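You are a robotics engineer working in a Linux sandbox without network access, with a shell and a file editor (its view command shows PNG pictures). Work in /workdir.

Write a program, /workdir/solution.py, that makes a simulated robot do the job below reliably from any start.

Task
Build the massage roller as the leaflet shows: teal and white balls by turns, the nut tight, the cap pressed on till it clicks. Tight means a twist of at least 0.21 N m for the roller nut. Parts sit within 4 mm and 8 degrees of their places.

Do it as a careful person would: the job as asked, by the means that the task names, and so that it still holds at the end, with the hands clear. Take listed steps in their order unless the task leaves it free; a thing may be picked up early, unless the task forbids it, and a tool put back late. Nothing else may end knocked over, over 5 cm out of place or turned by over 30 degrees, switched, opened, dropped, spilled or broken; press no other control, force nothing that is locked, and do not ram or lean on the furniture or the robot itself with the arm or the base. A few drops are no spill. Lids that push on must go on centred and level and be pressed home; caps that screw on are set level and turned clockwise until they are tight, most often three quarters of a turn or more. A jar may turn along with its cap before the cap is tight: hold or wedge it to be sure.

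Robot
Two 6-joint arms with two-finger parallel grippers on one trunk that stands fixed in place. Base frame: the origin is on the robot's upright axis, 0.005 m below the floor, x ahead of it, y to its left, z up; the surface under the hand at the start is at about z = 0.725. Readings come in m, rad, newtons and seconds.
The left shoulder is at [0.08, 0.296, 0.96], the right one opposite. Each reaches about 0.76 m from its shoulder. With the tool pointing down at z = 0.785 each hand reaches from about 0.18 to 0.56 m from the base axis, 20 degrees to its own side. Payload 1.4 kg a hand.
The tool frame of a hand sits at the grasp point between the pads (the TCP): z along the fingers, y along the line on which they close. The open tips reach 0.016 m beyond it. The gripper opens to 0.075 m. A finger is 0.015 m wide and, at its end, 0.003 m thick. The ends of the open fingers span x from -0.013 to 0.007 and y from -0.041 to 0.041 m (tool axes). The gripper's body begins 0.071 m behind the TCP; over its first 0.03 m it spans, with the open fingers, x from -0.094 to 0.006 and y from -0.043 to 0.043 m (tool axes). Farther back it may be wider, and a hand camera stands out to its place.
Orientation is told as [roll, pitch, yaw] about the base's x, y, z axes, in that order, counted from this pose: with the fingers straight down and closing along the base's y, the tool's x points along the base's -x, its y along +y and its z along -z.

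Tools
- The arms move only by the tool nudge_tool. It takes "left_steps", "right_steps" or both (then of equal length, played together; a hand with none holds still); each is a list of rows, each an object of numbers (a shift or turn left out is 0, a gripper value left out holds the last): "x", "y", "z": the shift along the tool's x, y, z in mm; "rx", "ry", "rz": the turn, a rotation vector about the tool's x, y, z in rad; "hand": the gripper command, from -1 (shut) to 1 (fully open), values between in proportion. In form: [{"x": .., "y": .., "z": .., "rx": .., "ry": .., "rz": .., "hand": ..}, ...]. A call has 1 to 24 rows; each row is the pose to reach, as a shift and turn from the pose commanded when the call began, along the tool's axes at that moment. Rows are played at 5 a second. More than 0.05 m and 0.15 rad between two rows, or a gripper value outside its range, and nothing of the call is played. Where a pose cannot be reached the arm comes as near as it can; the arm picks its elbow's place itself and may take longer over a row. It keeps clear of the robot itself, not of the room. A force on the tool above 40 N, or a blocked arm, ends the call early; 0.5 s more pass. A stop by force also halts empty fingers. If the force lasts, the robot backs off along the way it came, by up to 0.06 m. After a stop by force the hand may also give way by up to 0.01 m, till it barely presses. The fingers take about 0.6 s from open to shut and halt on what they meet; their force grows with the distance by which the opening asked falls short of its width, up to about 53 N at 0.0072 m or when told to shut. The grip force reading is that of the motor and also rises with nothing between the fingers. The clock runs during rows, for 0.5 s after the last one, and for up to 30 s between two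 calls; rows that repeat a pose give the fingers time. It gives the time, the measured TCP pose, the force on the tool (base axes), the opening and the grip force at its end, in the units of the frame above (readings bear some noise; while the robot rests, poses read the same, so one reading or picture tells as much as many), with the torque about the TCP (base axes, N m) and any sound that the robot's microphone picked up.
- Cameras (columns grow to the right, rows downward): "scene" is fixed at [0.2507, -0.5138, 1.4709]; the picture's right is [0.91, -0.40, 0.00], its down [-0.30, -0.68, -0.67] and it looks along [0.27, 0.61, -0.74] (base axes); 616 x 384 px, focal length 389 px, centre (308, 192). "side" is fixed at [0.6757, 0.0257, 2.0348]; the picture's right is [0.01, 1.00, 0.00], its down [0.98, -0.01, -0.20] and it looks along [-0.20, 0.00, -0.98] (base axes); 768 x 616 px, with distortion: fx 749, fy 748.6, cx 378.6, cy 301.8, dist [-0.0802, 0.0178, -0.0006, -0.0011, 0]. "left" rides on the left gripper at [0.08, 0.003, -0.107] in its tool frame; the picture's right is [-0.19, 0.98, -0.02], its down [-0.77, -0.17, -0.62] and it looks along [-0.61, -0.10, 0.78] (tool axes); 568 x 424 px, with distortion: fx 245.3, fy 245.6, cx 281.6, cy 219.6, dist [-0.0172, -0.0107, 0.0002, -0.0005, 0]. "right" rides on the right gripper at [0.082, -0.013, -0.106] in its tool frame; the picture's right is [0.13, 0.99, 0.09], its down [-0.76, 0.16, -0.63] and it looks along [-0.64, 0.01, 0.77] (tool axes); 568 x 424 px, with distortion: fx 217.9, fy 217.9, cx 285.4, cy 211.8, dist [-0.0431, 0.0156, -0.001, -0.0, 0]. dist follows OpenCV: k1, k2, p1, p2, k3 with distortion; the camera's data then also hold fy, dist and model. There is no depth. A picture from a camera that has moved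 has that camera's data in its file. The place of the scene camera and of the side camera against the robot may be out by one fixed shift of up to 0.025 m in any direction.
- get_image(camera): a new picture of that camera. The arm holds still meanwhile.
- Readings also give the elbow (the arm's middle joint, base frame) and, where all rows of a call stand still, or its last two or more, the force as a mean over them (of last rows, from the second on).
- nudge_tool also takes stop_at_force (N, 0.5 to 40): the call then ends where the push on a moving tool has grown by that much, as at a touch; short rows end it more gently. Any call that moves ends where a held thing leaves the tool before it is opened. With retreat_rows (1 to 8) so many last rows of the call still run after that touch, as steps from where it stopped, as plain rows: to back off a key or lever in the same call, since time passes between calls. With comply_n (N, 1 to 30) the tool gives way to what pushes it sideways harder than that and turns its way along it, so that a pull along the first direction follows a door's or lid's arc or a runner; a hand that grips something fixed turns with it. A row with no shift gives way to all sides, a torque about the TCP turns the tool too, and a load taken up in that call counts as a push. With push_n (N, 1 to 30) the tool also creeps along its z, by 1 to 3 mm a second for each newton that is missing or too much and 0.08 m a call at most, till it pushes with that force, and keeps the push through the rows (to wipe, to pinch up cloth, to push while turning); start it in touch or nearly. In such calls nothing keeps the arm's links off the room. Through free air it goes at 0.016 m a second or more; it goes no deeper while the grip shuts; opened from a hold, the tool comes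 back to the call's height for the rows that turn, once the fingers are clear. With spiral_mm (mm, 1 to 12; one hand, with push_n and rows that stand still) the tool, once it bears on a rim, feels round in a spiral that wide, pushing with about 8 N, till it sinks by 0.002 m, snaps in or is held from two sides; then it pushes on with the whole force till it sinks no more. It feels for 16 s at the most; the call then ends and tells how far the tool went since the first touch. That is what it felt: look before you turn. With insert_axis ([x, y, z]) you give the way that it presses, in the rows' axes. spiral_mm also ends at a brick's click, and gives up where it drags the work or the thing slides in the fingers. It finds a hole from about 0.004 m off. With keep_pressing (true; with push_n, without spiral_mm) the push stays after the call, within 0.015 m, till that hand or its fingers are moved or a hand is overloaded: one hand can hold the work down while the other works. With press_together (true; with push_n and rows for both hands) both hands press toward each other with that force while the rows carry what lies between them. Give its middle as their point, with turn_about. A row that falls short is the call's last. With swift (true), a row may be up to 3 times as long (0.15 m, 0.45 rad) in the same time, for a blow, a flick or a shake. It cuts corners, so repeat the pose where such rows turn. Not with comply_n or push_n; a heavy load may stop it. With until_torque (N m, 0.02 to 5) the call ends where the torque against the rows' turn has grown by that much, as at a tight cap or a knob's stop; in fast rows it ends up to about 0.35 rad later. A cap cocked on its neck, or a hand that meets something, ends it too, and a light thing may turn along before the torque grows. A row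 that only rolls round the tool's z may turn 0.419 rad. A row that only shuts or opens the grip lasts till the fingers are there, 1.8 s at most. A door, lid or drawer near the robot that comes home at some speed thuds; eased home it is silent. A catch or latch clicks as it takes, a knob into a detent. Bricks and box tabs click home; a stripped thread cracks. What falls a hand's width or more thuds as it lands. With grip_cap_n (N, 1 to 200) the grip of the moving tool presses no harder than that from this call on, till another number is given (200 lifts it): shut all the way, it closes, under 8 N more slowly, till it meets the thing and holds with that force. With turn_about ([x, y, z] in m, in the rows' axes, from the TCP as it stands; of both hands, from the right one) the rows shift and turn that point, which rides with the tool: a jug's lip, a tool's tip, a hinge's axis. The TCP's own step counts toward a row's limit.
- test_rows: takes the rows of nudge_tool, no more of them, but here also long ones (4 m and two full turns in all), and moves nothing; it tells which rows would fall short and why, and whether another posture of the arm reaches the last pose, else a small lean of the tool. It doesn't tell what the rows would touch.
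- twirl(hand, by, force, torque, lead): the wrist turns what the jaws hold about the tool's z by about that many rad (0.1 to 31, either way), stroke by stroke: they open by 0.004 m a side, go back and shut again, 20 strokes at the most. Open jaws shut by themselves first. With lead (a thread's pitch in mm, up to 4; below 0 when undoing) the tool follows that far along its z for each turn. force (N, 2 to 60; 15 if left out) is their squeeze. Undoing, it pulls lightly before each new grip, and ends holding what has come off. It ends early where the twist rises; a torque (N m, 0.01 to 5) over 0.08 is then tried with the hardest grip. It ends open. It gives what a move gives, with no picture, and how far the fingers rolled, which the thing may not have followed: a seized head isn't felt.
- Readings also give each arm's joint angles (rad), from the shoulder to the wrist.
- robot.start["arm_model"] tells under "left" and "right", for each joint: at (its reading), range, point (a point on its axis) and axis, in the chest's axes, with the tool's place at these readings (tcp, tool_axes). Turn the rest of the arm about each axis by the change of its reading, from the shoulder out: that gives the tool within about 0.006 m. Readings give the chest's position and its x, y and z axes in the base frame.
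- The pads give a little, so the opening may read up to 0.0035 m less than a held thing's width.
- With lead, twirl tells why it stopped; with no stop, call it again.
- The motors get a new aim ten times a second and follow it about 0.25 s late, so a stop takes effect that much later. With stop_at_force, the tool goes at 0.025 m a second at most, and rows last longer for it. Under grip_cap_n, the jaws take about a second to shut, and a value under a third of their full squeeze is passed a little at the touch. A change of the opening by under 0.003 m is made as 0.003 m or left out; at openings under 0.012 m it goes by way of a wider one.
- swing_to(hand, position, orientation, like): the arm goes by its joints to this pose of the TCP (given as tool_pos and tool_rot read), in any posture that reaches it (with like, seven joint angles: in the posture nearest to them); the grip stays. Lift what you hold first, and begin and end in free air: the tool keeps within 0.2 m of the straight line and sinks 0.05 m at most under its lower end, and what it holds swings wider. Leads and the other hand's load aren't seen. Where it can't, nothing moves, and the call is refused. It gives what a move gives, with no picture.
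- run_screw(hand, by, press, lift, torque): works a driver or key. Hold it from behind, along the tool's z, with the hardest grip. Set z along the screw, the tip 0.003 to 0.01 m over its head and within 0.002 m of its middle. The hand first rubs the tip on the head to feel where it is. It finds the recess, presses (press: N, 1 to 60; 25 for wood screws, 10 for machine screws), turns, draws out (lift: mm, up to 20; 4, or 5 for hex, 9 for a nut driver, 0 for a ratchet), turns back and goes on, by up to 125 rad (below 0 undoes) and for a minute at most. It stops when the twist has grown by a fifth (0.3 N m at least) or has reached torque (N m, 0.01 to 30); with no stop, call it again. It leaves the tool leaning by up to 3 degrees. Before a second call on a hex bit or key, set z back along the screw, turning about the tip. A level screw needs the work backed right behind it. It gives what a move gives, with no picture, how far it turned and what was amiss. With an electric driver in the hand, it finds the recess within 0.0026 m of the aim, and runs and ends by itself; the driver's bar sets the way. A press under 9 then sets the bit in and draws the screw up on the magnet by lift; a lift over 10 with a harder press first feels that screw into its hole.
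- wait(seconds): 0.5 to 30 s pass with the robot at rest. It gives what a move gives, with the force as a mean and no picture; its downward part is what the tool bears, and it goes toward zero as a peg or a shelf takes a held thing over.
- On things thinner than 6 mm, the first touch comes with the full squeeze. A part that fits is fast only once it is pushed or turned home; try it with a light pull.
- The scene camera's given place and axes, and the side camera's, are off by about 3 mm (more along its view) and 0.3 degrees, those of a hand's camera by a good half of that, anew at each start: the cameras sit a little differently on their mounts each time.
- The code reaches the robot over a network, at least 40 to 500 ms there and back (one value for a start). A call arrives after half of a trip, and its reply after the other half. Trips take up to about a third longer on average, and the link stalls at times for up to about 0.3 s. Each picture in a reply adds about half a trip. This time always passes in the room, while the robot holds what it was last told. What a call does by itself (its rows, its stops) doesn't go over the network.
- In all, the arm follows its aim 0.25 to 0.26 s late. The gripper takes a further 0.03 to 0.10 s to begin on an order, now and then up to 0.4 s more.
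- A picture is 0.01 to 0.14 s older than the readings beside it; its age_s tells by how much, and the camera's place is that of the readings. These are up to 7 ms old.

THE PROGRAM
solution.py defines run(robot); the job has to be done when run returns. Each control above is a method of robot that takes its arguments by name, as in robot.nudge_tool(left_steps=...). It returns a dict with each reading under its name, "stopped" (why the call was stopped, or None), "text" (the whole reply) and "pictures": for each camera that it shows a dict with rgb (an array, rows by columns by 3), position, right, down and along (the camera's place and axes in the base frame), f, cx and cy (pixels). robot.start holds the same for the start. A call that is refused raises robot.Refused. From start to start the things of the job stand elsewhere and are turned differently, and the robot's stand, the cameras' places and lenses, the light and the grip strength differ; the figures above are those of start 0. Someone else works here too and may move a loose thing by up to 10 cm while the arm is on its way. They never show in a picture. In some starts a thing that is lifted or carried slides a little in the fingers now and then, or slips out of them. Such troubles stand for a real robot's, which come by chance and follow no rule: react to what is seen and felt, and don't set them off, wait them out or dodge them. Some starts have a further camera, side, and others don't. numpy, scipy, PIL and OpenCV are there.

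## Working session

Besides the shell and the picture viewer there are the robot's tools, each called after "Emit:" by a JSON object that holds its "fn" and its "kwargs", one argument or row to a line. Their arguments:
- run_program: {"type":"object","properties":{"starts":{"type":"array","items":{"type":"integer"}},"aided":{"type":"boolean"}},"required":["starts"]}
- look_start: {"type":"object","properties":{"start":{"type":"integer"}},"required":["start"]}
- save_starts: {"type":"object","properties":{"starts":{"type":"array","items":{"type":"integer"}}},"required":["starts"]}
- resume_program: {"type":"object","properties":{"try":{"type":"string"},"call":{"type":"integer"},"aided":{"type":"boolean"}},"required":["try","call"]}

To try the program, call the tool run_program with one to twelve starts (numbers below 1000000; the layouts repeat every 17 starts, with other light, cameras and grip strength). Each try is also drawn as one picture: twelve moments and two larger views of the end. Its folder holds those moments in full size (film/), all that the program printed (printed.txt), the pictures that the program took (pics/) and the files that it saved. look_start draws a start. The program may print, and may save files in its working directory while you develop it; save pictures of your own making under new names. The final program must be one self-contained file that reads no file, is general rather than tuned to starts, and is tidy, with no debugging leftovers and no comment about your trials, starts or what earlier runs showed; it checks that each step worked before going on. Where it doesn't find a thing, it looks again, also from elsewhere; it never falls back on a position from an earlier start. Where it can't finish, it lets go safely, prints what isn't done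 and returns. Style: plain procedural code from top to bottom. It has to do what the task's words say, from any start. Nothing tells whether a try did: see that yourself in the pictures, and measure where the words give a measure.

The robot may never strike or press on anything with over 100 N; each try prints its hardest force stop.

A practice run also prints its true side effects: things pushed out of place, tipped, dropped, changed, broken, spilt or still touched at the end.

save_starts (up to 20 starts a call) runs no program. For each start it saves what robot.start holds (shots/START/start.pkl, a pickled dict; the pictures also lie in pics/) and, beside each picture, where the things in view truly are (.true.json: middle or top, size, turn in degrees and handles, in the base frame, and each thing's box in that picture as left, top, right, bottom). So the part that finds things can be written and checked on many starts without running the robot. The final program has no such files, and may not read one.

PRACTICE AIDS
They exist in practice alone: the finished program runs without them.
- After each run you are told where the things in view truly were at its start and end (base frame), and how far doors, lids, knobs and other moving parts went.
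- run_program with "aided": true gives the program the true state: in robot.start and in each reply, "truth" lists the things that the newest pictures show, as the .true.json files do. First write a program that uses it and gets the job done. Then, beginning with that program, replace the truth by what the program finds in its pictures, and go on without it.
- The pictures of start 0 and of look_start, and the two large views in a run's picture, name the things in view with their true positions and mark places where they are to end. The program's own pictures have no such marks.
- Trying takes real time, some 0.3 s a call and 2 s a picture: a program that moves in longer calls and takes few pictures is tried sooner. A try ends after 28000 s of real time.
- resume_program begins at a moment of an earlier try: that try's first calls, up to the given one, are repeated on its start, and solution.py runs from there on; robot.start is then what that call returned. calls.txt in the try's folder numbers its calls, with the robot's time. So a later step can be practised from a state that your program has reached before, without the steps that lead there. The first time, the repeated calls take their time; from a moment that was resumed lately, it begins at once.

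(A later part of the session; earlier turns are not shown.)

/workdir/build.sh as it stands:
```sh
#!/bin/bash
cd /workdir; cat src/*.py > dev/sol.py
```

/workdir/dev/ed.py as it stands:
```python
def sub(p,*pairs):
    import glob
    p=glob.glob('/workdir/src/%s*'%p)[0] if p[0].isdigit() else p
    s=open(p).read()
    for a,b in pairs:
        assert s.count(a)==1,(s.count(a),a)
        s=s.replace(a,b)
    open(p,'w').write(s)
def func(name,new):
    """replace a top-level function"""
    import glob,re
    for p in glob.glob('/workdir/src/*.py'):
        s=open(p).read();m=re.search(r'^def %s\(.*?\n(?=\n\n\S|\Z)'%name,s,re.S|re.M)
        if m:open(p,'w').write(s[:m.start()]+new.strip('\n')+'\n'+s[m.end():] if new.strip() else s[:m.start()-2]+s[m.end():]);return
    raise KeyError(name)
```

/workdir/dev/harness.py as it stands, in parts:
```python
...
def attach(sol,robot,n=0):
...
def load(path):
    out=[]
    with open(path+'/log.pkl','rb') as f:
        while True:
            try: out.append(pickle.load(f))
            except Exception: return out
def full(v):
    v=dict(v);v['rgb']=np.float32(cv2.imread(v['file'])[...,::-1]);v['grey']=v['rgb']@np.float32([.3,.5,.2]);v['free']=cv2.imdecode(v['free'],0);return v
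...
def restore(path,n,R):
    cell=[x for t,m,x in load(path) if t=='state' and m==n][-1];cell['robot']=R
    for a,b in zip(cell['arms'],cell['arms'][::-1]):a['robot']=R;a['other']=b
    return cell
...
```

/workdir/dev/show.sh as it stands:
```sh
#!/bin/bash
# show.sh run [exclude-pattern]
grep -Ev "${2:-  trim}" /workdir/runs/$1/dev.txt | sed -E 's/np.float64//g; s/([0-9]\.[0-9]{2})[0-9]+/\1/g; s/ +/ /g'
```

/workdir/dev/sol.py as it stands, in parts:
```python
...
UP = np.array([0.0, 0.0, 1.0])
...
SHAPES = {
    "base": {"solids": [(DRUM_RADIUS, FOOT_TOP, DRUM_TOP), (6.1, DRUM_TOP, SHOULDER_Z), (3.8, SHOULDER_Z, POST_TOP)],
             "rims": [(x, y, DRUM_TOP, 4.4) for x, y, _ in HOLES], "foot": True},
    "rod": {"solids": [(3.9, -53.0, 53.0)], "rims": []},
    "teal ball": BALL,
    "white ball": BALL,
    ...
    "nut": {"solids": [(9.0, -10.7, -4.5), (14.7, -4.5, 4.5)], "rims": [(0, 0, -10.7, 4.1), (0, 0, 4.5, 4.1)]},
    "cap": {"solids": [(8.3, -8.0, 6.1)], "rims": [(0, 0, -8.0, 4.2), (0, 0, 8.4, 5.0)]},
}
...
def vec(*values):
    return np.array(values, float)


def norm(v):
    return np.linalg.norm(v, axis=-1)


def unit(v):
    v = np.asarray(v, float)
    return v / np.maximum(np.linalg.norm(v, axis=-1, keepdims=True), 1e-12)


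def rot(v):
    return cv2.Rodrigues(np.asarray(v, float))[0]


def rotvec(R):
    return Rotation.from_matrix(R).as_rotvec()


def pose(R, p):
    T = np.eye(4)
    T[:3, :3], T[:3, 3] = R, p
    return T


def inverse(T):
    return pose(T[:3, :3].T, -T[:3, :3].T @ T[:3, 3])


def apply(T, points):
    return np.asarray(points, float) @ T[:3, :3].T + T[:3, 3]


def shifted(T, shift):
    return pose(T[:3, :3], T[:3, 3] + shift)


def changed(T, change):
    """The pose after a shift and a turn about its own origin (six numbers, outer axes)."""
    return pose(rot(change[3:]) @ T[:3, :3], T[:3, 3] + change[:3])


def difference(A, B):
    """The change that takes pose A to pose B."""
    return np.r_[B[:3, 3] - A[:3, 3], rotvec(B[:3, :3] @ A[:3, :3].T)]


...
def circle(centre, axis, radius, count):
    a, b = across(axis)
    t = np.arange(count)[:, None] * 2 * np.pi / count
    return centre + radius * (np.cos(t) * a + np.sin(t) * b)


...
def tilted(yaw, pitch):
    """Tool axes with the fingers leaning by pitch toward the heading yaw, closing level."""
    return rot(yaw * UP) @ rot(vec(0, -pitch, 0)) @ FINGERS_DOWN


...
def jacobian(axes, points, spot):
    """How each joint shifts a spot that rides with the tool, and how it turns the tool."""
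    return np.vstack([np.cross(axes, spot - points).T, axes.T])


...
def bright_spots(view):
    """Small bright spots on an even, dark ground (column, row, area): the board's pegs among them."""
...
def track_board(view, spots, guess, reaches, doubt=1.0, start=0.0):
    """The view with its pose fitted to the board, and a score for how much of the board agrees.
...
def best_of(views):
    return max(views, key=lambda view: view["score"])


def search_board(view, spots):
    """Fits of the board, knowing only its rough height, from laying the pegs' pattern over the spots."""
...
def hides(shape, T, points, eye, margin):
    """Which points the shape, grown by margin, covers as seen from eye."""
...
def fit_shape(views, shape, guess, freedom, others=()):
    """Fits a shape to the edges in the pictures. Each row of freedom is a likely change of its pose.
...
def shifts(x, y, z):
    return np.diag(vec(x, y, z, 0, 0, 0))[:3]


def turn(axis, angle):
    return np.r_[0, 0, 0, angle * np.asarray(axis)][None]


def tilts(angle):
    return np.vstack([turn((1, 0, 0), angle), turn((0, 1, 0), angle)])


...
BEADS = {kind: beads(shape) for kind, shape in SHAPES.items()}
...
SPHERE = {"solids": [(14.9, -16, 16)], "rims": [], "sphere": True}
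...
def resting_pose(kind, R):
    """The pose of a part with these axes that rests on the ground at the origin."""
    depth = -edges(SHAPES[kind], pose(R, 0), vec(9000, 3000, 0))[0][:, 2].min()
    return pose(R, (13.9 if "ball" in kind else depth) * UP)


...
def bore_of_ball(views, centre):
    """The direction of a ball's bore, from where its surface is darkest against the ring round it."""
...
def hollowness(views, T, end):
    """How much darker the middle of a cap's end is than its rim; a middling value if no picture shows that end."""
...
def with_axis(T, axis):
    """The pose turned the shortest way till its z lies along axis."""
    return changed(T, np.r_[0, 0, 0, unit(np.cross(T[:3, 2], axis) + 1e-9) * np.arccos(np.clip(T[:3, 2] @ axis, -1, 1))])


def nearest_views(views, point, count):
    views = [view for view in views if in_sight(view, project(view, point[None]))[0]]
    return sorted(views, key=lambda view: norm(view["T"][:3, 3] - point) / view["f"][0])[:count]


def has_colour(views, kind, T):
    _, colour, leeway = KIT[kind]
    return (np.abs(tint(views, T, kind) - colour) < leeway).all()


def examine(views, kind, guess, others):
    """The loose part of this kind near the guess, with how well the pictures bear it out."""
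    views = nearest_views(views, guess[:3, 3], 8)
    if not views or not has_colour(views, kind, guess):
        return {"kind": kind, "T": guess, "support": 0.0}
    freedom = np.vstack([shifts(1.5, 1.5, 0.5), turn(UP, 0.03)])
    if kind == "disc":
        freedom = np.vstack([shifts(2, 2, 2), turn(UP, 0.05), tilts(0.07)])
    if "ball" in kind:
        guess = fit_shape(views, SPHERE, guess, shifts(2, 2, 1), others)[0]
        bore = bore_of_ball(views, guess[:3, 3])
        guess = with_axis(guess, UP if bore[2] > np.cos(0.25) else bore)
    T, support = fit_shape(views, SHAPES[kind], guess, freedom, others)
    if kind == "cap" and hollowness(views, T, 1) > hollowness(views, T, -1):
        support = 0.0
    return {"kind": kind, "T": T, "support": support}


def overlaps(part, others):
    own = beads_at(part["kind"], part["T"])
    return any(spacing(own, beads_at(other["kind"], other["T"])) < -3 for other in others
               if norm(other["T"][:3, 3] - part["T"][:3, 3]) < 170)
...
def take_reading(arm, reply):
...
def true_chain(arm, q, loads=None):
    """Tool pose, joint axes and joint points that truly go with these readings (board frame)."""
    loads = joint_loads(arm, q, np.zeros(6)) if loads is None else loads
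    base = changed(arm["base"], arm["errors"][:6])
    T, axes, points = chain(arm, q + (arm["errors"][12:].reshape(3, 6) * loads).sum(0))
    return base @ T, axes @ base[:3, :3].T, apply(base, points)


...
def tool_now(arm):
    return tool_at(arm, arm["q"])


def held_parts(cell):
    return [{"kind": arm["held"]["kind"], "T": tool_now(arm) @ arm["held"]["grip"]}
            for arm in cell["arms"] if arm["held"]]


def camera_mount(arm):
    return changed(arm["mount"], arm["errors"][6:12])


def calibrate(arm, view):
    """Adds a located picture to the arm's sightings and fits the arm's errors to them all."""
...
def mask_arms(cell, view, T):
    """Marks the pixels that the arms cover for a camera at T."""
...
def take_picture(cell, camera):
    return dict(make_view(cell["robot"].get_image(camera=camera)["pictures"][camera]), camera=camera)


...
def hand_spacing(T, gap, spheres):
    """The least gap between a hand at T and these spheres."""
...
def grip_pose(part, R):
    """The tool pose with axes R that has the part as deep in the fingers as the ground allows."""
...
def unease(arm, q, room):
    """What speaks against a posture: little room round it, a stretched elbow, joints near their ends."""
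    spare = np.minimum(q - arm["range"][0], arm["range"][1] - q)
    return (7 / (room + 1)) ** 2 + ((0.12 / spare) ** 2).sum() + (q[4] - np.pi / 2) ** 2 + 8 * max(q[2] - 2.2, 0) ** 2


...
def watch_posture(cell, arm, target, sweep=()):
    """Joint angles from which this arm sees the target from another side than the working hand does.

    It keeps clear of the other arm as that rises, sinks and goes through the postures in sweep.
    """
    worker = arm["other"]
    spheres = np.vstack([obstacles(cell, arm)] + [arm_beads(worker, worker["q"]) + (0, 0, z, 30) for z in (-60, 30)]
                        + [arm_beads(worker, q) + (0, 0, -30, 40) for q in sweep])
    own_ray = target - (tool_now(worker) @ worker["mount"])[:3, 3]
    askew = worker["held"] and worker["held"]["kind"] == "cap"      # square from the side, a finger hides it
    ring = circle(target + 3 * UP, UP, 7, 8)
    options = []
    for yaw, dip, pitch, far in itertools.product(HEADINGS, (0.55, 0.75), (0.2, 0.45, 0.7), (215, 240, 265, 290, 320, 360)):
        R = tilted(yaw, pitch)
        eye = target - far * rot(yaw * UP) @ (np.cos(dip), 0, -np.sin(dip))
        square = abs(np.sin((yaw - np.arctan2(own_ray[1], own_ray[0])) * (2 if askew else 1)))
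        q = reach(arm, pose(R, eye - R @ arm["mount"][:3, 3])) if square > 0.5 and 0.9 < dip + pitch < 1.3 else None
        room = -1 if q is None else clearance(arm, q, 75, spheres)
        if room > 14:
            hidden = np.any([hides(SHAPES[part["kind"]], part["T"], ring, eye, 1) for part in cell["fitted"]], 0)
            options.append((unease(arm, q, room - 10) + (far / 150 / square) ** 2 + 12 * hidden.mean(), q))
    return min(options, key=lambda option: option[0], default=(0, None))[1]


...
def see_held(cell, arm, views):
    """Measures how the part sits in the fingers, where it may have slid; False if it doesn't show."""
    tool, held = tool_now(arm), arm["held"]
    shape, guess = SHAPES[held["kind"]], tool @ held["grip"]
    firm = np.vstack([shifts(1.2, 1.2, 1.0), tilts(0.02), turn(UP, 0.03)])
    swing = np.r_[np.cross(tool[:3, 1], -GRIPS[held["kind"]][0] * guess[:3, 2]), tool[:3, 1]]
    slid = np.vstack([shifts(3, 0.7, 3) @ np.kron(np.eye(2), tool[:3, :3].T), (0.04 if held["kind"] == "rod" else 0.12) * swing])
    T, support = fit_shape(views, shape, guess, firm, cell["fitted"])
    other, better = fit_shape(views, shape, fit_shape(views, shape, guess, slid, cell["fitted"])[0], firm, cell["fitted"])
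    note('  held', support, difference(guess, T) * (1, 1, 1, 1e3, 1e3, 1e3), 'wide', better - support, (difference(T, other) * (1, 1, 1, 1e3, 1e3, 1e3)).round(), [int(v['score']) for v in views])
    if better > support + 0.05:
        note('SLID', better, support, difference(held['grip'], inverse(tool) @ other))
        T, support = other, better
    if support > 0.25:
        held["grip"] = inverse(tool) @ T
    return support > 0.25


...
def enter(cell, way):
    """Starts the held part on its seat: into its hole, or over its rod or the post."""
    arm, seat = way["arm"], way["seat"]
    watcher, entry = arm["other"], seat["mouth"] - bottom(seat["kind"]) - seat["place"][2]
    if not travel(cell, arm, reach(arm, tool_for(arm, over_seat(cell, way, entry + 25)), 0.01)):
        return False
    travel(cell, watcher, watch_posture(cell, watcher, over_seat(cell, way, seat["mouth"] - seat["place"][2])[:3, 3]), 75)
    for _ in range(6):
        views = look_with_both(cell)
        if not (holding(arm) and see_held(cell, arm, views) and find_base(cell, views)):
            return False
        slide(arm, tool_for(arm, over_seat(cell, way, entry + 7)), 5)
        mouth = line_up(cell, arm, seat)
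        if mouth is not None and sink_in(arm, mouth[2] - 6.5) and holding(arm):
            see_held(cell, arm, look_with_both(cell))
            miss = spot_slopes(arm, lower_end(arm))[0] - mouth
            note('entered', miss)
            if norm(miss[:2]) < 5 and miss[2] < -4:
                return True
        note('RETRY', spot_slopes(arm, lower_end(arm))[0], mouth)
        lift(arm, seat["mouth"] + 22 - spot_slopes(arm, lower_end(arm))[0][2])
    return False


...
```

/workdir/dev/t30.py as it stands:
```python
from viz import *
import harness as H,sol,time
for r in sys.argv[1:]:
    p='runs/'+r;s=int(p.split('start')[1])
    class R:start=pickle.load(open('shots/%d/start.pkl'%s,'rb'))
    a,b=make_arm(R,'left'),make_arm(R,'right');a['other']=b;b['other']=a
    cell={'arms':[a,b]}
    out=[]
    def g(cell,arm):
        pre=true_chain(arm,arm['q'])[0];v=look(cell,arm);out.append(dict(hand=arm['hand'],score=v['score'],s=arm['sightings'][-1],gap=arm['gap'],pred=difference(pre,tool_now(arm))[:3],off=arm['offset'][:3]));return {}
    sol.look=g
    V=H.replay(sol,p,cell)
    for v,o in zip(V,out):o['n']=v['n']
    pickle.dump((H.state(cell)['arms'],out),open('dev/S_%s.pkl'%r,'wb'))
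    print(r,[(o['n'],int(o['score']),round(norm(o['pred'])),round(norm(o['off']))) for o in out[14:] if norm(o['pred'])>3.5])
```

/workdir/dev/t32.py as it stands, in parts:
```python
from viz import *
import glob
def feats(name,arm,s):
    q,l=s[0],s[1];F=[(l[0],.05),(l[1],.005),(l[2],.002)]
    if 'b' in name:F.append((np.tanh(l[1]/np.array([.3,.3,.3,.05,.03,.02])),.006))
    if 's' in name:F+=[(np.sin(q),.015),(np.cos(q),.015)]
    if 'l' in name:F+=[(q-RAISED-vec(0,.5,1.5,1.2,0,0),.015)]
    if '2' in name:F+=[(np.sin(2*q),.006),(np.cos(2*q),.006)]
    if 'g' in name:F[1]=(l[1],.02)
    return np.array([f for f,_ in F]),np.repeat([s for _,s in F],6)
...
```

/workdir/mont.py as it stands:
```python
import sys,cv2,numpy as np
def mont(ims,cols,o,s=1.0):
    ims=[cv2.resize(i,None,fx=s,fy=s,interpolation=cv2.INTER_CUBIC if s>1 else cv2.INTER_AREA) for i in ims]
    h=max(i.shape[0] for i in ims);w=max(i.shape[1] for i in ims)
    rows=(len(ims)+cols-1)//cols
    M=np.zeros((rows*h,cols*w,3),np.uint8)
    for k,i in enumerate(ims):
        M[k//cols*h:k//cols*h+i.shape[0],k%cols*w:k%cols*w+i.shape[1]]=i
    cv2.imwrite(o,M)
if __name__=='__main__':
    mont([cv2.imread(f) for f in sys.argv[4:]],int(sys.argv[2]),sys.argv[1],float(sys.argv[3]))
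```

```bash
cd /workdir && cat > dev/t33.py <<'E'
from viz import *
arms,out=pickle.load(open('dev/S_%s.pkl'%sys.argv[1],'rb'));a=arms[1]
last=None
for o in out:
    if o['hand']!='right' or o['score']<50 or 240<o['n']<460 or 480<o['n']<570:continue
    q,l,T,W=o['s'];tool,ax,pt=true_chain(a,q,l);c=tool@camera_mount(a);J=jacobian(ax,pt,c[:3,3]);d=difference(c,T)
    r=np.linalg.solve(J.T@W@J+np.eye(6)/.02**2,J.T@W@d)
    print(o['n'],o['score'],'%.1f'%np.sqrt(d@W@d/6),(r*1e3).round().astype(int),'tq',l[1][1:].round(2),'st',l[2].round().astype(int),q.round(1))
E
python3 dev/t33.py 022_start4
```

```text
6 480 1.0 [ 0 -1  7 -6  2  1] tq [ 7.54  4.67 -0.03 -0.   -0.  ] st [-1  1 -1 -1  1 -1] [ 0.3  0.4  1.4  1.4  1.6 -0.1]
26 405 1.7 [-4 -4  4 -2  1 -2] tq [6.68 4.77 0.16 0.02 0.  ] st [-1 -1  1 -1 -1 -1] [ 0.1  0.2  1.8  1.   1.5 -0.8]
28 482 0.8 [-2 -1  1 -1 -1  0] tq [ 8.32  5.    0.31 -0.03 -0.  ] st [-1  1  1 -1  1 -1] [0.3 0.4 1.5 1.  1.6 0.3]
30 400 1.2 [-2  1  2 -4  1 -3] tq [ 6.71  4.61  0.06  0.01 -0.  ] st [-1  0  1 -1  1  1] [0.4 0.3 1.8 1.  1.6 1. ]
32 370 0.9 [ 1  3 -1  1 -2  3] tq [ 6.7   4.65  0.07  0.01 -0.  ] st [ 1 -1  1 -1  1  1] [0.8 0.3 1.8 1.  1.6 0.6]
34 340 0.9 [ 0  3  2 -4  0 -2] tq [ 4.1   4.35  0.04 -0.01  0.  ] st [-1 -1  1 -1  1 -1] [ 0.  -0.   2.3  0.9  1.6  0. ]
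36 424 0.8 [ 2  1  1 -3 -1  1] tq [4.93 4.69 0.48 0.12 0.  ] st [-1 -1  1 -1 -1 -1] [-0.2  0.   2.2  0.5  1.3 -0.7]
60 445 1.8 [-5 -7  8 -6  0 -3] tq [6.82 4.82 0.2  0.01 0.  ] st [-1 -1  1 -1 -1 -1] [ 0.2  0.3  1.7  1.   1.5 -0.5]
62 487 1.2 [-3 -1  1 -2 -2 -1] tq [ 9.9   4.87  0.18 -0.01 -0.  ] st [-1  1 -1 -1  1 -1] [0.4 0.7 1.1 1.2 1.6 0.3]
64 452 0.6 [-3  1  1 -2 -2 -2] tq [ 6.55  4.69  0.12 -0.01 -0.  ] st [-1 -1  1 -1  1  1] [0.4 0.2 1.8 1.  1.6 0.8]
66 329 1.5 [1 1 1 2 1 2] tq [ 6.36  4.73  0.14 -0.   -0.  ] st [ 1 -1  1 -1  1 -1] [0.8 0.2 1.8 1.  1.6 0.4]
68 357 0.9 [ 3 -1  3 -3  2  1] tq [ 4.88  4.18 -0.05 -0.    0.  ] st [-1 -1  1 -1  1 -1] [-0.1  0.1  2.2  0.9  1.6  0.1]
70 445 1.2 [ 2  5  1 -5 -2  0] tq [4.14 4.79 0.52 0.1  0.  ] st [-1 -1  1 -1 -1 -1] [-0.3 -0.1  2.3  0.5  1.3 -0.6]
75 64 5.9 [-1 -4 15  7 -7 -1] tq [12.49  5.15  0.45 -0.08 -0.  ] st [-1  1 -1 -1  1  1] [-0.1  1.2  0.6  0.9  1.8  0.9]
94 435 1.6 [-4 -6  7 -5  1 -2] tq [5.96 4.79 0.18 0.02 0.  ] st [-1 -1  1 -1 -1 -1] [ 0.   0.2  1.9  1.   1.5 -0.6]
96 504 0.9 [-1  1 -2 -1 -1  1] tq [ 8.13  4.95  0.26 -0.04 -0.  ] st [-1  1  1 -1  1 -1] [0.3 0.4 1.5 1.  1.7 0.5]
98 437 2.0 [-2  3  2 -6  2 -1] tq [ 7.13  4.69  0.08  0.   -0.  ] st [-1  1  1 -1  1  1] [0.4 0.3 1.7 1.1 1.6 1. ]
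100 285 0.8 [ 1  1  0 -1  0  4] tq [ 6.99  4.48 -0.06  0.03 -0.  ] st [ 1  1  1 -1 -1 -1] [0.8 0.3 1.7 1.1 1.5 0.4]
102 381 1.3 [ 2  1  2 -3 -3  0] tq [ 4.55  4.34 -0.   -0.    0.  ] st [-1 -1  1 -1  1 -1] [-0.   0.   2.2  0.9  1.6  0.2]
104 413 1.0 [ 2 -1  1 -2  0  0] tq [6.13 4.71 0.4  0.1  0.  ] st [-1 -1  1 -1 -1 -1] [-0.2  0.2  2.   0.6  1.3 -0.8]
109 57 2.1 [-2  3  1  0 -2 -1] tq [12.37  5.18  0.5  -0.06 -0.  ] st [-1  1 -1 -1  1  1] [-0.1  1.2  0.7  0.8  1.7  0.7]
111 50 2.1 [-2  3  1  0 -2 -1] tq [12.37  5.18  0.5  -0.06 -0.  ] st [-1  1 -1 -1  1  1] [-0.1  1.2  0.7  0.8  1.7  0.7]
124 197 1.6 [-4  0 -1  0  1  0] tq [10.49  5.33  0.65 -0.    0.  ] st [-1  1 -1 -1  1 -1] [0.4 0.7 1.  0.9 1.6 0. ]
127 189 0.8 [-2  0 -2  1 -2 -1] tq [10.8   5.35  0.65 -0.01  0.  ] st [-1  1 -1 -1  1 -1] [0.4 0.8 1.  0.9 1.6 0. ]
132 185 0.6 [-1  1 -2  2 -1 -1] tq [10.77  5.33  0.64 -0.01 -0.  ] st [-1  1 -1 -1  1 -1] [0.4 0.8 1.  0.9 1.6 0. ]
137 199 0.8 [ 0  0 -3  1 -2 -2] tq [10.92  5.29  0.59 -0.01 -0.  ] st [-1  1 -1 -1  1 -1] [0.4 0.8 1.  0.9 1.6 0. ]
146 213 2.1 [ -3   2 -11   5  -4  -3] tq [10.73  5.32  0.62 -0.01 -0.  ] st [-1  1 -1 -1  1 -1] [0.4 0.8 1.  0.8 1.6 0.1]
152 143 1.5 [-6 -3  3  3  0 -3] tq [9.42 4.43 0.43 0.14 0.  ] st [-1  1  1 -1 -1 -1] [ 0.4  0.7  1.7  0.4  1.2 -0.8]
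154 145 1.7 [-7 -6  7  1  0 -4] tq [9.53 4.28 0.45 0.14 0.  ] st [-1  1  1 -1 -1 -1] [ 0.4  0.7  1.7  0.4  1.2 -0.8]
157 115 1.0 [-4 -5  6  0  1 -4] tq [9.63 4.04 0.45 0.14 0.  ] st [-1  1  1 -1 -1 -1] [ 0.4  0.8  1.7  0.3  1.2 -0.8]
163 216 1.4 [-4  0 -1 -2 -3 -2] tq [10.59  5.31  0.62 -0.06 -0.  ] st [-1  1 -1 -1  1 -1] [0.4 0.7 1.  0.9 1.7 0.3]
166 208 1.4 [-3  0 -2  0 -4 -1] tq [10.63  5.31  0.61 -0.06 -0.  ] st [-1  1 -1 -1  1 -1] [0.4 0.8 1.1 0.8 1.7 0.3]
169 204 1.2 [-3  1  1 -3 -2 -2] tq [10.63  5.32  0.62 -0.05 -0.  ] st [-1  1 -1 -1  1 -1] [0.4 0.8 1.1 0.8 1.7 0.3]
177 207 1.3 [-1 -1  0 -3 -2 -2] tq [10.79  5.28  0.58 -0.05 -0.  ] st [-1  1 -1 -1  1 -1] [0.4 0.8 1.1 0.8 1.7 0.3]
185 212 1.9 [ 2  1 -3 -1 -1 -2] tq [10.7   5.3   0.6  -0.05 -0.  ] st [-1  1 -1 -1  1 -1] [0.4 0.8 1.  0.9 1.7 0.3]
191 258 2.8 [-4 -1 -6  8  1 -1] tq [10.19  4.61  0.42  0.13  0.  ] st [-1  1  1 -1 -1 -1] [-0.   0.8  1.5  0.5  1.2 -0.8]
193 237 2.7 [-4 -2 -5  7  1 -2] tq [10.23  4.47  0.44  0.14  0.  ] st [-1  1  1 -1 -1 -1] [-0.   0.8  1.5  0.4  1.2 -0.8]
195 206 2.6 [-4 -2 -4  8  0 -3] tq [10.33  4.27  0.44  0.14  0.  ] st [-1  1  1 -1 -1 -1] [-0.   0.9  1.5  0.4  1.2 -0.8]
201 221 1.5 [-4  0 -3  1 -3 -3] tq [10.56  5.34  0.64 -0.    0.  ] st [-1  1 -1 -1  1 -1] [ 0.4  0.7  1.   0.9  1.6 -0. ]
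204 206 1.4 [-5 -1 -1  0 -4 -3] tq [10.61  5.33  0.63 -0.    0.  ] st [-1  1 -1 -1  1 -1] [ 0.4  0.7  1.1  0.8  1.6 -0. ]
208 208 1.0 [-2  1 -3  2  1 -1] tq [10.62  5.34  0.64  0.   -0.  ] st [-1  1 -1 -1  1 -1] [ 0.4  0.7  1.1  0.8  1.6 -0. ]
213 221 1.1 [-2  0 -3  1 -2 -3] tq [10.73  5.31  0.62  0.   -0.  ] st [-1  1 -1 -1  1 -1] [ 0.4  0.8  1.1  0.8  1.6 -0. ]
220 212 1.2 [ 1  2 -6  3 -2 -2] tq [10.69  5.31  0.62 -0.    0.  ] st [-1  1 -1 -1  1 -1] [ 0.4  0.8  1.   0.9  1.6 -0. ]
227 155 0.7 [-1 -1 -2  2  0 -1] tq [ 9.84  5.47  0.82 -0.02 -0.  ] st [-1  1 -1 -1  1 -1] [0.4 0.6 1.4 0.5 1.6 0.1]
231 178 0.8 [ 3  1 -4  4  0  0] tq [10.43  5.24  0.63  0.16  0.  ] st [-1  1 -1 -1 -1 -1] [ 0.3  0.7  1.3  0.6  1.2 -0.7]
462 204 1.3 [-1  8 -8  4 -2 -2] tq [9.99 5.42 0.75 0.1  0.  ] st [-1  1 -1 -1 -1 -1] [ 0.3  0.6  1.3  0.6  1.3 -0.4]
468 121 2.9 [-6 -1 -2 -6 -5 -8] tq [10.59  4.56  0.26 -0.19 -0.  ] st [-1  1 -1 -1  1  1] [-0.1  0.9  1.3  0.7  2.   1.2]
470 110 3.0 [-1  1 -9  3 -4 -3] tq [10.59  4.4   0.26 -0.19 -0.  ] st [-1  1 -1 -1  1  1] [-0.1  0.9  1.4  0.6  2.   1.2]
472 106 3.0 [  0   2 -11   5  -4  -3] tq [10.68  4.23  0.25 -0.19 -0.  ] st [-1  1 -1 -1  1  1] [-0.1  1.   1.4  0.6  2.   1.2]
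479 236 1.5 [-4  2 -7  3 -1 -1] tq [10.54  5.32  0.63  0.03  0.  ] st [-1  1 -1 -1 -1 -1] [ 0.4  0.7  1.   0.9  1.5 -0.2]
570 166 1.2 [ 0  3 -6  3 -3 -2] tq [9.37 5.38 0.92 0.04 0.  ] st [-1  1  1 -1 -1 -1] [ 0.4  0.5  1.6  0.3  1.5 -0.1]
574 132 1.1 [-5  1  0  1 -6 -3] tq [7.92 3.81 0.92 0.05 0.  ] st [ 1  1  1 -1 -1 -1] [ 0.6  0.6  2.2 -0.3  1.4 -0.2]
599 450 1.4 [-2 -1  3 -4  2  0] tq [ 6.95  4.72  0.1  -0.01  0.  ] st [-1  1  1 -1  0 -1] [ 0.2  0.3  1.7  1.1  1.6 -0.4]
601 509 1.0 [-1  3 -4  1 -1  1] tq [ 8.93  4.92  0.22 -0.02 -0.  ] st [-1  1 -1 -1  1 -1] [0.3 0.5 1.3 1.1 1.6 0.5]
603 351 1.7 [-1  4 -1 -2  2  0] tq [ 6.94  4.62  0.04  0.02 -0.  ] st [-1  1  1 -1  1  1] [0.4 0.3 1.7 1.1 1.6 1.1]
605 490 1.0 [ 2  3 -2  2 -1  3] tq [ 6.45  4.55  0.03  0.02 -0.  ] st [ 1 -1  1 -1 -1  1] [0.7 0.2 1.8 1.  1.6 0.7]
607 413 1.3 [ 6  0  1  1 -1  5] tq [ 3.62  4.5   0.13 -0.    0.  ] st [-1 -1  1 -1  1 -1] [ 0.1 -0.1  2.3  0.8  1.6  0. ]
609 460 1.1 [ 3  1 -1 -1  0  1] tq [4.72 4.65 0.44 0.09 0.  ] st [-1 -1  1 -1 -1 -1] [-0.2  0.   2.3  0.5  1.3 -0.7]
614 157 1.2 [-3  0  5 -4 -3 -3] tq [8.72 4.41 0.63 0.04 0.  ] st [ 1  1  1 -1 -1 -1] [ 0.7  0.6  1.9  0.2  1.5 -0.2]
616 151 1.0 [-1 -1  2 -2 -5 -4] tq [8.8  4.2  0.64 0.04 0.  ] st [ 1  1  1 -1 -1 -1] [ 0.7  0.6  1.9  0.1  1.5 -0.2]
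618 109 1.0 [-3 -1  5 -5 -7 -3] tq [8.96 3.89 0.64 0.04 0.  ] st [ 1  1  1 -1 -1 -1] [ 0.7  0.7  1.9  0.   1.5 -0.2]
624 230 1.9 [ 2  3 -7  3 -2 -3] tq [10.61  5.34  0.64  0.03  0.  ] st [-1  1 -1 -1 -1 -1] [ 0.4  0.7  1.   0.9  1.5 -0.1]
627 207 1.7 [ 2  2 -6  4 -2 -2] tq [10.63  5.33  0.63  0.03  0.  ] st [-1  1 -1 -1 -1 -1] [ 0.4  0.8  1.1  0.8  1.5 -0.1]
631 220 1.9 [ 1  5 -9  5 -6 -3] tq [10.62  5.33  0.63  0.03  0.  ] st [-1  1 -1 -1 -1 -1] [ 0.4  0.7  1.1  0.8  1.5 -0.1]
637 216 1.1 [ 0  3 -7  5 -3 -2] tq [10.73  5.3   0.6   0.03  0.  ] st [-1  1 -1 -1 -1 -1] [ 0.4  0.8  1.1  0.8  1.5 -0.1]
648 246 1.8 [ 2  2 -6  3 -2 -1] tq [10.72  5.27  0.6   0.03  0.  ] st [-1  1 -1 -1 -1 -1] [ 0.4  0.8  0.9  1.   1.5 -0.2]
```

```bash
cd /workdir && python3 - <<'E'
import sys;sys.path.insert(0,'dev')
from ed import *
sub('dev/t32.py',("    if '2' in name:F+=[(np.sin(2*q),.006),(np.cos(2*q),.006)]\n","    for k in range(2,10):\n        if str(k) in name:F+=[(np.sin(k*q),AM),(np.cos(k*q),AM)]\n"),("import glob\n","import glob\nAM=float(os.environ.get('AM',.003))\n"))
E
python3 dev/t32.py - 3 4 5 6 7 9 | cut -c1-200; AM=.001 python3 dev/t32.py 3 4 5 6 l35 | tail -5
```

```text
[('012_start6l', 43), ('012_start6r', 48), ('012_start8l', 9), ('012_start8r', 11), ('022_start1l', 11), ('022_start1r', 24), ('022_start2l', 18), ('022_start2r', 27), ('022_start4l', 21), ('022_start
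-      1.1/1.2/2.2 1.0/1.1/3.4 0.9/2.0/2.2 1.1/1.6/2.2 0.8/1.1/1.4 1.5/1.6/5.3 1.2/1.8/4.0 1.1/1.4/2.8 1.0/1.2/2.3 1.6/2.0/11.9 1.46
3      1.0/1.3/2.6 1.0/1.2/3.9 0.6/1.5/1.5 0.9/1.3/1.7 0.6/1.0/1.2 1.4/1.7/5.3 1.0/1.9/4.9 1.0/1.6/3.0 0.9/1.4/3.1 1.3/1.8/10.3 1.49
4      1.0/1.3/3.0 1.0/1.3/3.2 0.6/1.4/1.6 0.8/1.3/1.6 0.6/1.1/1.4 1.4/1.7/5.3 1.1/2.1/6.1 1.0/1.7/3.9 0.8/1.4/3.6 1.3/1.9/10.4 1.54
5      1.0/1.3/2.6 1.0/1.2/3.0 0.6/1.7/1.9 0.8/1.3/1.5 0.6/1.2/1.7 1.4/1.7/5.3 1.1/2.2/6.1 1.0/1.7/3.6 0.9/1.4/3.9 1.3/2.0/10.9 1.57
6      1.0/1.3/2.3 1.0/1.2/3.0 0.7/2.0/2.4 0.8/1.3/1.7 0.6/1.2/1.8 1.4/1.8/5.3 1.0/2.0/4.6 1.0/1.7/3.3 0.9/1.6/3.5 1.5/2.1/11.7 1.59
7      1.0/1.3/2.3 1.0/1.2/3.0 0.7/2.3/3.0 0.9/1.5/2.4 0.6/1.1/1.2 1.4/1.9/5.4 1.0/1.9/3.9 1.0/1.7/3.5 1.0/1.6/2.9 1.5/2.1/12.4 1.61
9      1.0/1.4/3.6 1.0/1.3/3.2 0.7/2.6/3.3 0.9/1.9/3.3 0.6/1.4/1.9 1.4/1.9/5.3 1.0/2.0/5.9 0.9/1.8/5.2 1.0/1.6/3.5 1.4/2.1/10.4 1.68
3      1.0/1.2/2.3 1.0/1.2/3.4 0.8/1.8/2.0 1.0/1.5/2.1 0.7/1.0/1.2 1.4/1.6/5.3 1.1/1.8/4.2 1.0/1.4/2.9 0.9/1.2/2.4 1.3/1.8/11.1 1.42
4      1.0/1.2/2.3 1.0/1.2/3.3 0.7/1.8/1.9 1.0/1.5/2.0 0.6/0.9/1.2 1.4/1.6/5.3 1.1/1.9/4.6 1.0/1.5/2.9 0.9/1.2/2.4 1.3/1.8/11.0 1.44
5      1.0/1.3/2.2 1.0/1.2/3.2 0.7/1.8/1.9 0.9/1.6/1.9 0.6/1.0/1.2 1.4/1.7/5.3 1.1/1.9/4.6 1.0/1.5/2.8 0.9/1.2/2.3 1.3/1.9/11.3 1.47
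6      1.0/1.3/2.2 1.0/1.2/3.1 0.7/1.8/2.0 0.9/1.6/2.0 0.7/1.0/1.2 1.4/1.7/5.3 1.1/1.8/4.2 1.0/1.5/2.6 0.9/1.3/2.4 1.5/2.0/11.8 1.49
l35    1.0/1.2/2.3 0.9/1.3/3.3 0.6/1.4/1.5 0.8/1.3/1.7 0.5/0.9/1.4 1.3/1.6/5.1 0.9/1.7/3.4 1.0/1.4/2.9 0.8/1.2/2.2 1.1/1.7/10.5 1.39
```

```bash
cd /workdir && python3 - <<'E'
import sys;sys.path.insert(0,'dev')
from ed import *
func('look','''
def locate(view, guess, new):
    """The view with the pose at which the board shows its camera; the guess is rough while the arm is new."""
    spots = bright_spots(view)
    if new:
        return best_of([track_board(view, spots, guess, (8, 8, 5, 3, 2))] + search_board(view, spots))
    near = track_board(view, spots, guess, (4, 3, 2), 0.2)
    starts = [*circle(0, guess[:3, 2], 3, 4), *circle(0, guess[:3, 2], 10, 10)] if near["score"] < 130 else []
    return best_of([near] + [track_board(view, spots, guess, (8, 8, 5, 3, 2), 0.2, start) for start in starts])


def look(cell, arm):
    """A picture from a hand's camera with its true pose, which corrects where the hand is taken to be."""
    view, new = take_picture(cell, arm["hand"]), len(arm["sightings"]) < 5
    guess = tool_now(arm) @ camera_mount(arm)
    mask_arms(cell, view, guess)
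    view = locate(view, guess, new)
    if view["score"] > (130 if new else 50):
        if not arm["sightings"]:
            board = view["read"] @ inverse(view["T"])
            arm["base"] = inverse(pose(rot(rotvec(board[:3, :3]) * UP), board[:3, 3]))
        calibrate(arm, view)
        arm["offset"] = np.zeros(6)
    elif new:
        return None
    guess, certainty = tool_now(arm) @ camera_mount(arm), view["certainty"] / 4 * (view["score"] > 30)
    trust = np.diag(np.repeat([1.2, 0.003], 3) ** -2.0)
    view["T"] = changed(guess, np.linalg.solve(certainty + trust, certainty @ difference(guess, view["T"])))
    arm["offset"] = difference(true_chain(arm, arm["q"])[0], view["T"] @ inverse(camera_mount(arm)))
    return view
''')
func('examine','''
def examine(views, kind, guess, others):
    """The loose part of this kind near the guess, with how well the pictures bear it out."""
    views, shape = nearest_views(views, guess[:3, 3], 8), SHAPES[kind]
    if not views or not has_colour(views, kind, guess):
        return {"kind": kind, "T": guess, "support": 0.0}
    if "ball" in kind:
        guess = fit_shape(views, SPHERE, guess, shifts(2, 2, 1), others)[0]
        bore = bore_of_ball(views, guess[:3, 3])
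        guess = with_axis(guess, UP if bore[2] > np.cos(0.25) else bore)
    T, support = fit_shape(views, shape, guess, np.vstack([shifts(1.5, 1.5, 0.5), turn(UP, 0.04)]), others)
    if "ball" not in kind and support > 0.15:
        leaning, freedom = T, np.vstack([shifts(1.5, 1.5, 1.5), turn(UP, 0.03), tilts(3 / norm(BEADS[kind][:, :3]).max())])
        for _ in range(2):
            leaning, better = fit_shape(views, shape, leaning, freedom, others)
        if better > support + 0.08:
            T, support = leaning, better - 0.08
    if kind == "cap" and hollowness(views, T, 1) > hollowness(views, T, -1):
        support = 0.0
    return {"kind": kind, "T": T, "support": support}
''')
E
./build.sh; cat > dev/t34.py <<'E'
from viz import *
import harness as H
D=[]
for r in ('022_start1','022_start2','022_start4','012_start8','012_start6','010_start3','010_start5'):
    p='runs/'+r;L=H.load(p);V=H.views(p)
    S=[x for t,n,x in L if t=='state']
    if not S:continue
    st=S[0];vs=[H.full(v) for v in V if v['n']<=39][2:]
    cap=[q for q in st['loose'] if q['kind']=='cap'][0];w=nearest_views(vs,cap['T'][:3,3],6)
    w+=[H.full(v) for v in V if (r[-1],v['n']) in (('1',455),('2',490),('4',468)) and r[:3]=='022']
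    D.append((w,fit_shape(w,SHAPES['cap'],cap['T'],np.vstack([shifts(1.5,1.5,1.5),tilts(.3)]))[0]))
def ev(x):
    sh={"solids": [(x[0], -8.0, x[1])], "rims": [(0, 0, -8.0, 4.2), (0, 0, x[2], x[3])]}
    F=[fit_shape(w,sh,T,np.vstack([shifts(.5,.5,.5),tilts(.05)])) for w,T in D];return np.mean([f[1] for f in F]),[f[0][2,3].round(1) for f in F]
x=vec(8.3,6.1,8.4,5);b=ev(x);print(b)
for it in range(3):
  for d in [(1,0,0,0),(0,1,0,0),(0,0,1,0),(0,0,0,1),(0,1,1,0)]:
    for s in(-.2,.2):
        while True:
            y=x+s*vec(*d);c=ev(y)
            if c[0]<=b[0]:break
            x,b=y,c
  print(x,b)
for k in BEADS:print(k,3/norm(BEADS[k][:,:3]).max())
E
python3 dev/t30.py 022_start4 022_start1 022_start2 & python3 dev/t34.py 2>&1 | sed 's/np.float64//g' > /tmp/o1; wait; cat /tmp/o1
```

```text
022_start4 [(41, 61, 14, 3), (146, 214, 4, 4), (193, 229, 4, 4), (195, 201, 4, 4), (468, 121, 5, 4), (470, 110, 5, 4), (472, 107, 4, 4)]
022_start1 []
022_start2 [(115, 165, 4, 1), (124, 180, 4, 3)]
Traceback (most recent call last):
  File "/workdir/dev/t34.py", line 9, in <module>
    cap=[q for q in st['loose'] if q['kind']=='cap'][0];w=nearest_views(vs,cap['T'][:3,3],6)
                    ~~^^^^^^^^^
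KeyError: 'loose'
```

```bash
cd /workdir && sed -i "s/    if not S:continue/    if not S or 'loose' not in S[0]:continue/" dev/t34.py && python3 dev/t34.py 2>&1 | sed 's/np.float64//g'; grep -n "def locate" -A8 src/45_look.py | head -12; grep -n "leaning" src/35_find.py
```

```text
/workdir/dev/t34.py:24: RuntimeWarning: divide by zero encountered in scalar divide
  for k in BEADS:print(k,3/norm(BEADS[k][:,:3]).max())
((0.6766280099711174), [(0.1), (0.5), (4.1), (8.8), (0.1)])
[8.1 4.7 8.  5. ] ((0.7169964377551585), [(0.8), (1.2), (4.7), (9.6), (0.8)])
[8.3 4.3 7.6 5. ] ((0.7308307756818819), [(1.1), (1.4), (4.9), (9.8), (1.1)])
[8.3 4.3 7.6 4.8] ((0.7309066519706642), [(1.1), (1.4), (4.9), (9.8), (1.1)])
base 0.018461538461538463
rod 0.06109979633401222
teal ball inf
white ball inf
disc 0.08173446375501991
washer 0.4462230879815472
nut 0.29411764705882354
cap 1.829132282549077
29:def locate(view, guess, new):
30-    """The view with the pose at which the board shows its camera; the guess is rough while the arm is new."""
31-    spots = bright_spots(view)
32-    if new:
33-        return best_of([track_board(view, spots, guess, (8, 8, 5, 3, 2))] + search_board(view, spots))
34-    near = track_board(view, spots, guess, (4, 3, 2), 0.2)
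35-    starts = [*circle(0, guess[:3, 2], 3, 4), *circle(0, guess[:3, 2], 10, 10)] if near["score"] < 130 else []
36-    return best_of([near] + [track_board(view, spots, guess, (8, 8, 5, 3, 2), 0.2, start) for start in starts])
37-
185:        leaning, freedom = T, np.vstack([shifts(1.5, 1.5, 1.5), turn(UP, 0.03), tilts(3 / norm(BEADS[kind][:, :3]).max())])
187:            leaning, better = fit_shape(views, shape, leaning, freedom, others)
189:            T, support = leaning, better - 0.08
```

```bash
cd /workdir && python3 - <<'E'
import sys;sys.path.insert(0,'dev')
from ed import *
sub('35',('tilts(3 / norm(BEADS[kind][:, :3]).max())','tilts(2.5 / np.max(shape["solids"]))'))
sub('00',('[(8.3, -8.0, 6.1)], "rims": [(0, 0, -8.0, 4.2), (0, 0, 8.4, 5.0)]','[(8.3, -8.0, 5.6)], "rims": [(0, 0, -8.0, 4.2), (0, 0, 8.8, 4.9)]'))
sub('65',('''    askew = worker["held"] and worker["held"]["kind"] == "cap"      # square from the side, a finger hides it
''','''    small = [part["T"][:3, 3] for part in held_parts(cell) if part["kind"] == "cap"]    # one finger can hide it
'''),('''        square = abs(np.sin((yaw - np.arctan2(own_ray[1], own_ray[0])) * (2 if askew else 1)))
''','''        square = abs(np.sin(yaw - np.arctan2(own_ray[1], own_ray[0])))
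'''),('''            hidden = np.any([hides(SHAPES[part["kind"]], part["T"], ring, eye, 1) for part in cell["fitted"]], 0)
            options.append((unease(arm, q, room - 10) + (far / 150 / square) ** 2 + 12 * hidden.mean(), q))
''','''            hidden = np.any([hides(SHAPES[part["kind"]], part["T"], ring, eye, 1) for part in cell["fitted"]], 0).mean()
            for spot in [spot for centre in small for spot in circle(centre, unit(eye - target), 7, 6)]:
                ray = np.c_[np.linspace(spot, spot + 40 * unit(eye - target), 20), np.ones(20)]
                hidden += 0.5 * (hand_spacing(tool_now(worker), worker["gap"], ray) < 0)
            options.append((unease(arm, q, room - 10) + (far / 150 / square) ** 2 + 12 * hidden, q))
'''))
E
./build.sh; cat > dev/t35.py <<'E'
from viz import *
import harness as H,sol
sol.note=print
for r,n in (('022_start4',479),('022_start1',467),('022_start2',501)):
    p='runs/'+r;L=H.load(p);m=[m for t,m,x in L if t=='state' and m<=n][-1]
    cell=H.restore(p,m,None);rep=[x for t,k,x in L if t=='call' and k<=n and x[0]=='nudge_tool'][-1][2]
    for a in cell['arms']:take_reading(a,rep)
    w=min(cell['arms'],key=lambda a:norm(tool_now(a)[:2,3]));o=w['other']
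    w['held']={'kind':'cap','grip':inverse(grip_pose({'kind':'cap','T':resting_pose('cap',np.eye(3))},tilted(0,.45)))@resting_pose('cap',np.eye(3))}
    q=watch_posture(cell,o,vec(0,0,166))
    for Q in(o['q'],q):
        e=(true_chain(o,Q)[0]@o['mount'])[:3,3];print(r,w['gap'],tool_now(w)[:3,3],e,unit(apply(inverse(tool_now(w)),e)),norm(e-(0,0,166)))
E
python3 dev/t35.py; dev/show.sh 022_start1 'MARK|NUT|  turn|  trim|  base|  sink' | sed 's/array//g' | cut -c1-150 | awk '/PLAN.*cap/{f=1} f' | head -40
```

```text
022_start4 15.8 [ -5.81  -4.88 207.26] [-84.94 258.82 333.16] [-0.45  0.86 -0.25] 319.5993253715475
022_start4 15.8 [ -5.81  -4.88 207.26] [-139.36  273.47  354.17] [-0.33  0.89 -0.32] 360.0189297189695
022_start1 15.6 [ -5.8   -1.09 191.39] [-362.65  482.41  309.8 ] [ 0.03  0.97 -0.25] 620.4104905298169
022_start1 15.6 [ -5.8   -1.09 191.39] [-84.31 259.46 333.26] [-0.37  0.87 -0.33] 320.0055195973301
022_start2 15.8 [ -4.88  -5.27 208.14] [-216.84  218.27  353.93] [-0.02  0.87 -0.49] 360.5200432643031
022_start2 15.8 [ -4.88  -5.27 208.14] [-84.3  259.46 333.29] [-0.36  0.9  -0.25] 320.0146625070813
[453 752] PLAN ('right', 'cap', ([ -25.36, -283.05, 0.08]), (1.0), ([ 0. , 0. , 165.3]), ([0.6 , 0. , 0.47, 5. , 3.64]))
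[455 757] pick 50 0.65 [-0.15 -0.32 -0.01] 130.0 True
[457 760] pick 28 0.60 [0.46 0.48 0.05] 95.0 True
[460 764] pick 0 0.54 [1.55 0.75 0.26] 65.0 False
[461 765] gap 15.6 [-0.59 2.22 0.75]
[466 774] held 0.55 [ 0.29 0.21 0.59 3.17 -11.4 -0.34] wide 0.05 [ -0. -0. 0. 26. -54. 0.] [256, 177]
[466 774] SLID 0.60 0.55 [-0.67 0.04 -0.46 0. -0.07 -0. ]
[469 777] held 0.61 [-0.07 0.26 0.08 4.33 -4.09 -0.04] wide 0.00 [ -0. -0. 0. 5. -10. 0.] [256, 187]
[473 784] trimmed by [ 0.97 -1.25 0.4 ] over 7.43 mouth [ -0.26 -0.27 166.12]
[475 784] held 0.60 [ 0.11 -0.27 -0.03 0.2 0.42 -0. ] wide 0.00 [ 0. 0. -0. -1. 1. -0.] [256, 177]
[480 792] trimmed by [ 0.27 -0.56 -0.01] over 7.45 mouth [ -0.54 -0.29 166.11]
[485 796] held 0.61 [-0. -0.05 -0.03 -1.3 -0.53 0.05] wide 0.00 [ 0. 0. -0. -0. 1. -0.] [256, 185]
[485 796] entered [ 1.13 0.59 -6.76]
[486 798] press 5 [ -2.71 -1.76 159.43] [-9.1, -5.4, 4.3] 15.6
[487 799] press 8 [ -3.14 -2.02 158.93] [0.7, -1.1, 11.1] 15.6
[488 800] press 11 [ -3.81 -2.08 158.18] [-3.0, -0.9, 11.5] 15.6
[489 801] press 14 [ -4.26 -2.96 156.54] [-4.0, -2.2, 13.2] 15.6
[490 802] press 17 [ -5.44 -2.72 155.83] [-5.9, -2.9, 16.8] 15.6
[491 803] press 20 [ -6.45 -3.2 154.66] [-2.5, -1.3, 21.1] 15.6
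[492 805] press 23 [ -7.53 -3.92 152.68] [-5.9, -2.8, 22.3] 15.6
[494 810] press 26 [ -8.91 -4.21 147.67] [0.9, 1.2, 25.8] 15.6
[496 815] press 29 [ -8.88 -5.12 146.47] [-3.1, -1.9, 27.1] 15.6
[498 821] press 32 [ -9.15 -5.47 146.14] [-0.1, 0.2, 31.5] 15.6
[503 827] SITS cap 0.64 [-0.16 0.29 -0.01]
[513 846] ON CAP right 0.6 True [-1.28 -1.7 0.82]
[514 848] press 5 [ -1.68 -2.33 172.73] [-7.9, -3.3, 7.6] 0.0
[515 849] press 8 [ -2.31 -2.24 171.97] [-7.3, -3.3, 11.2] 0.0
[516 850] REPLY nudge_tool heard: snap
[516 850] press 11 [ -2.99 -2.28 171.47] [-5.3, -2.6, 13.4] 0.0
```

```bash
cd /workdir && python3 - <<'E'
import sys;sys.path.insert(0,'dev')
from ed import *
sub('70',('''            if norm(miss[:2]) < 5 and miss[2] < -4:
                return True
''','''            if norm(miss[:2]) < 8 and miss[2] < -4:
                beyond_play = unit(miss * (1, 1, 0)) * max(norm(miss[:2]) - 2.5, 0)
                arm["held"]["grip"] = shifted(arm["held"]["grip"], -beyond_play @ tool_now(arm)[:3, :3])
                return True
'''),('if better > support + 0.05:','if better > support + 0.07:'))
E
./build.sh; cat > solution.py <<'E'
import sys,os,resource;sys.path.insert(0,'/workdir/dev')
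import harness,sol
def run(robot):
    sol.run(harness.attach(sol,robot))
E
cp solution.py dev/full_harness.py
```

```text
(no output)
```

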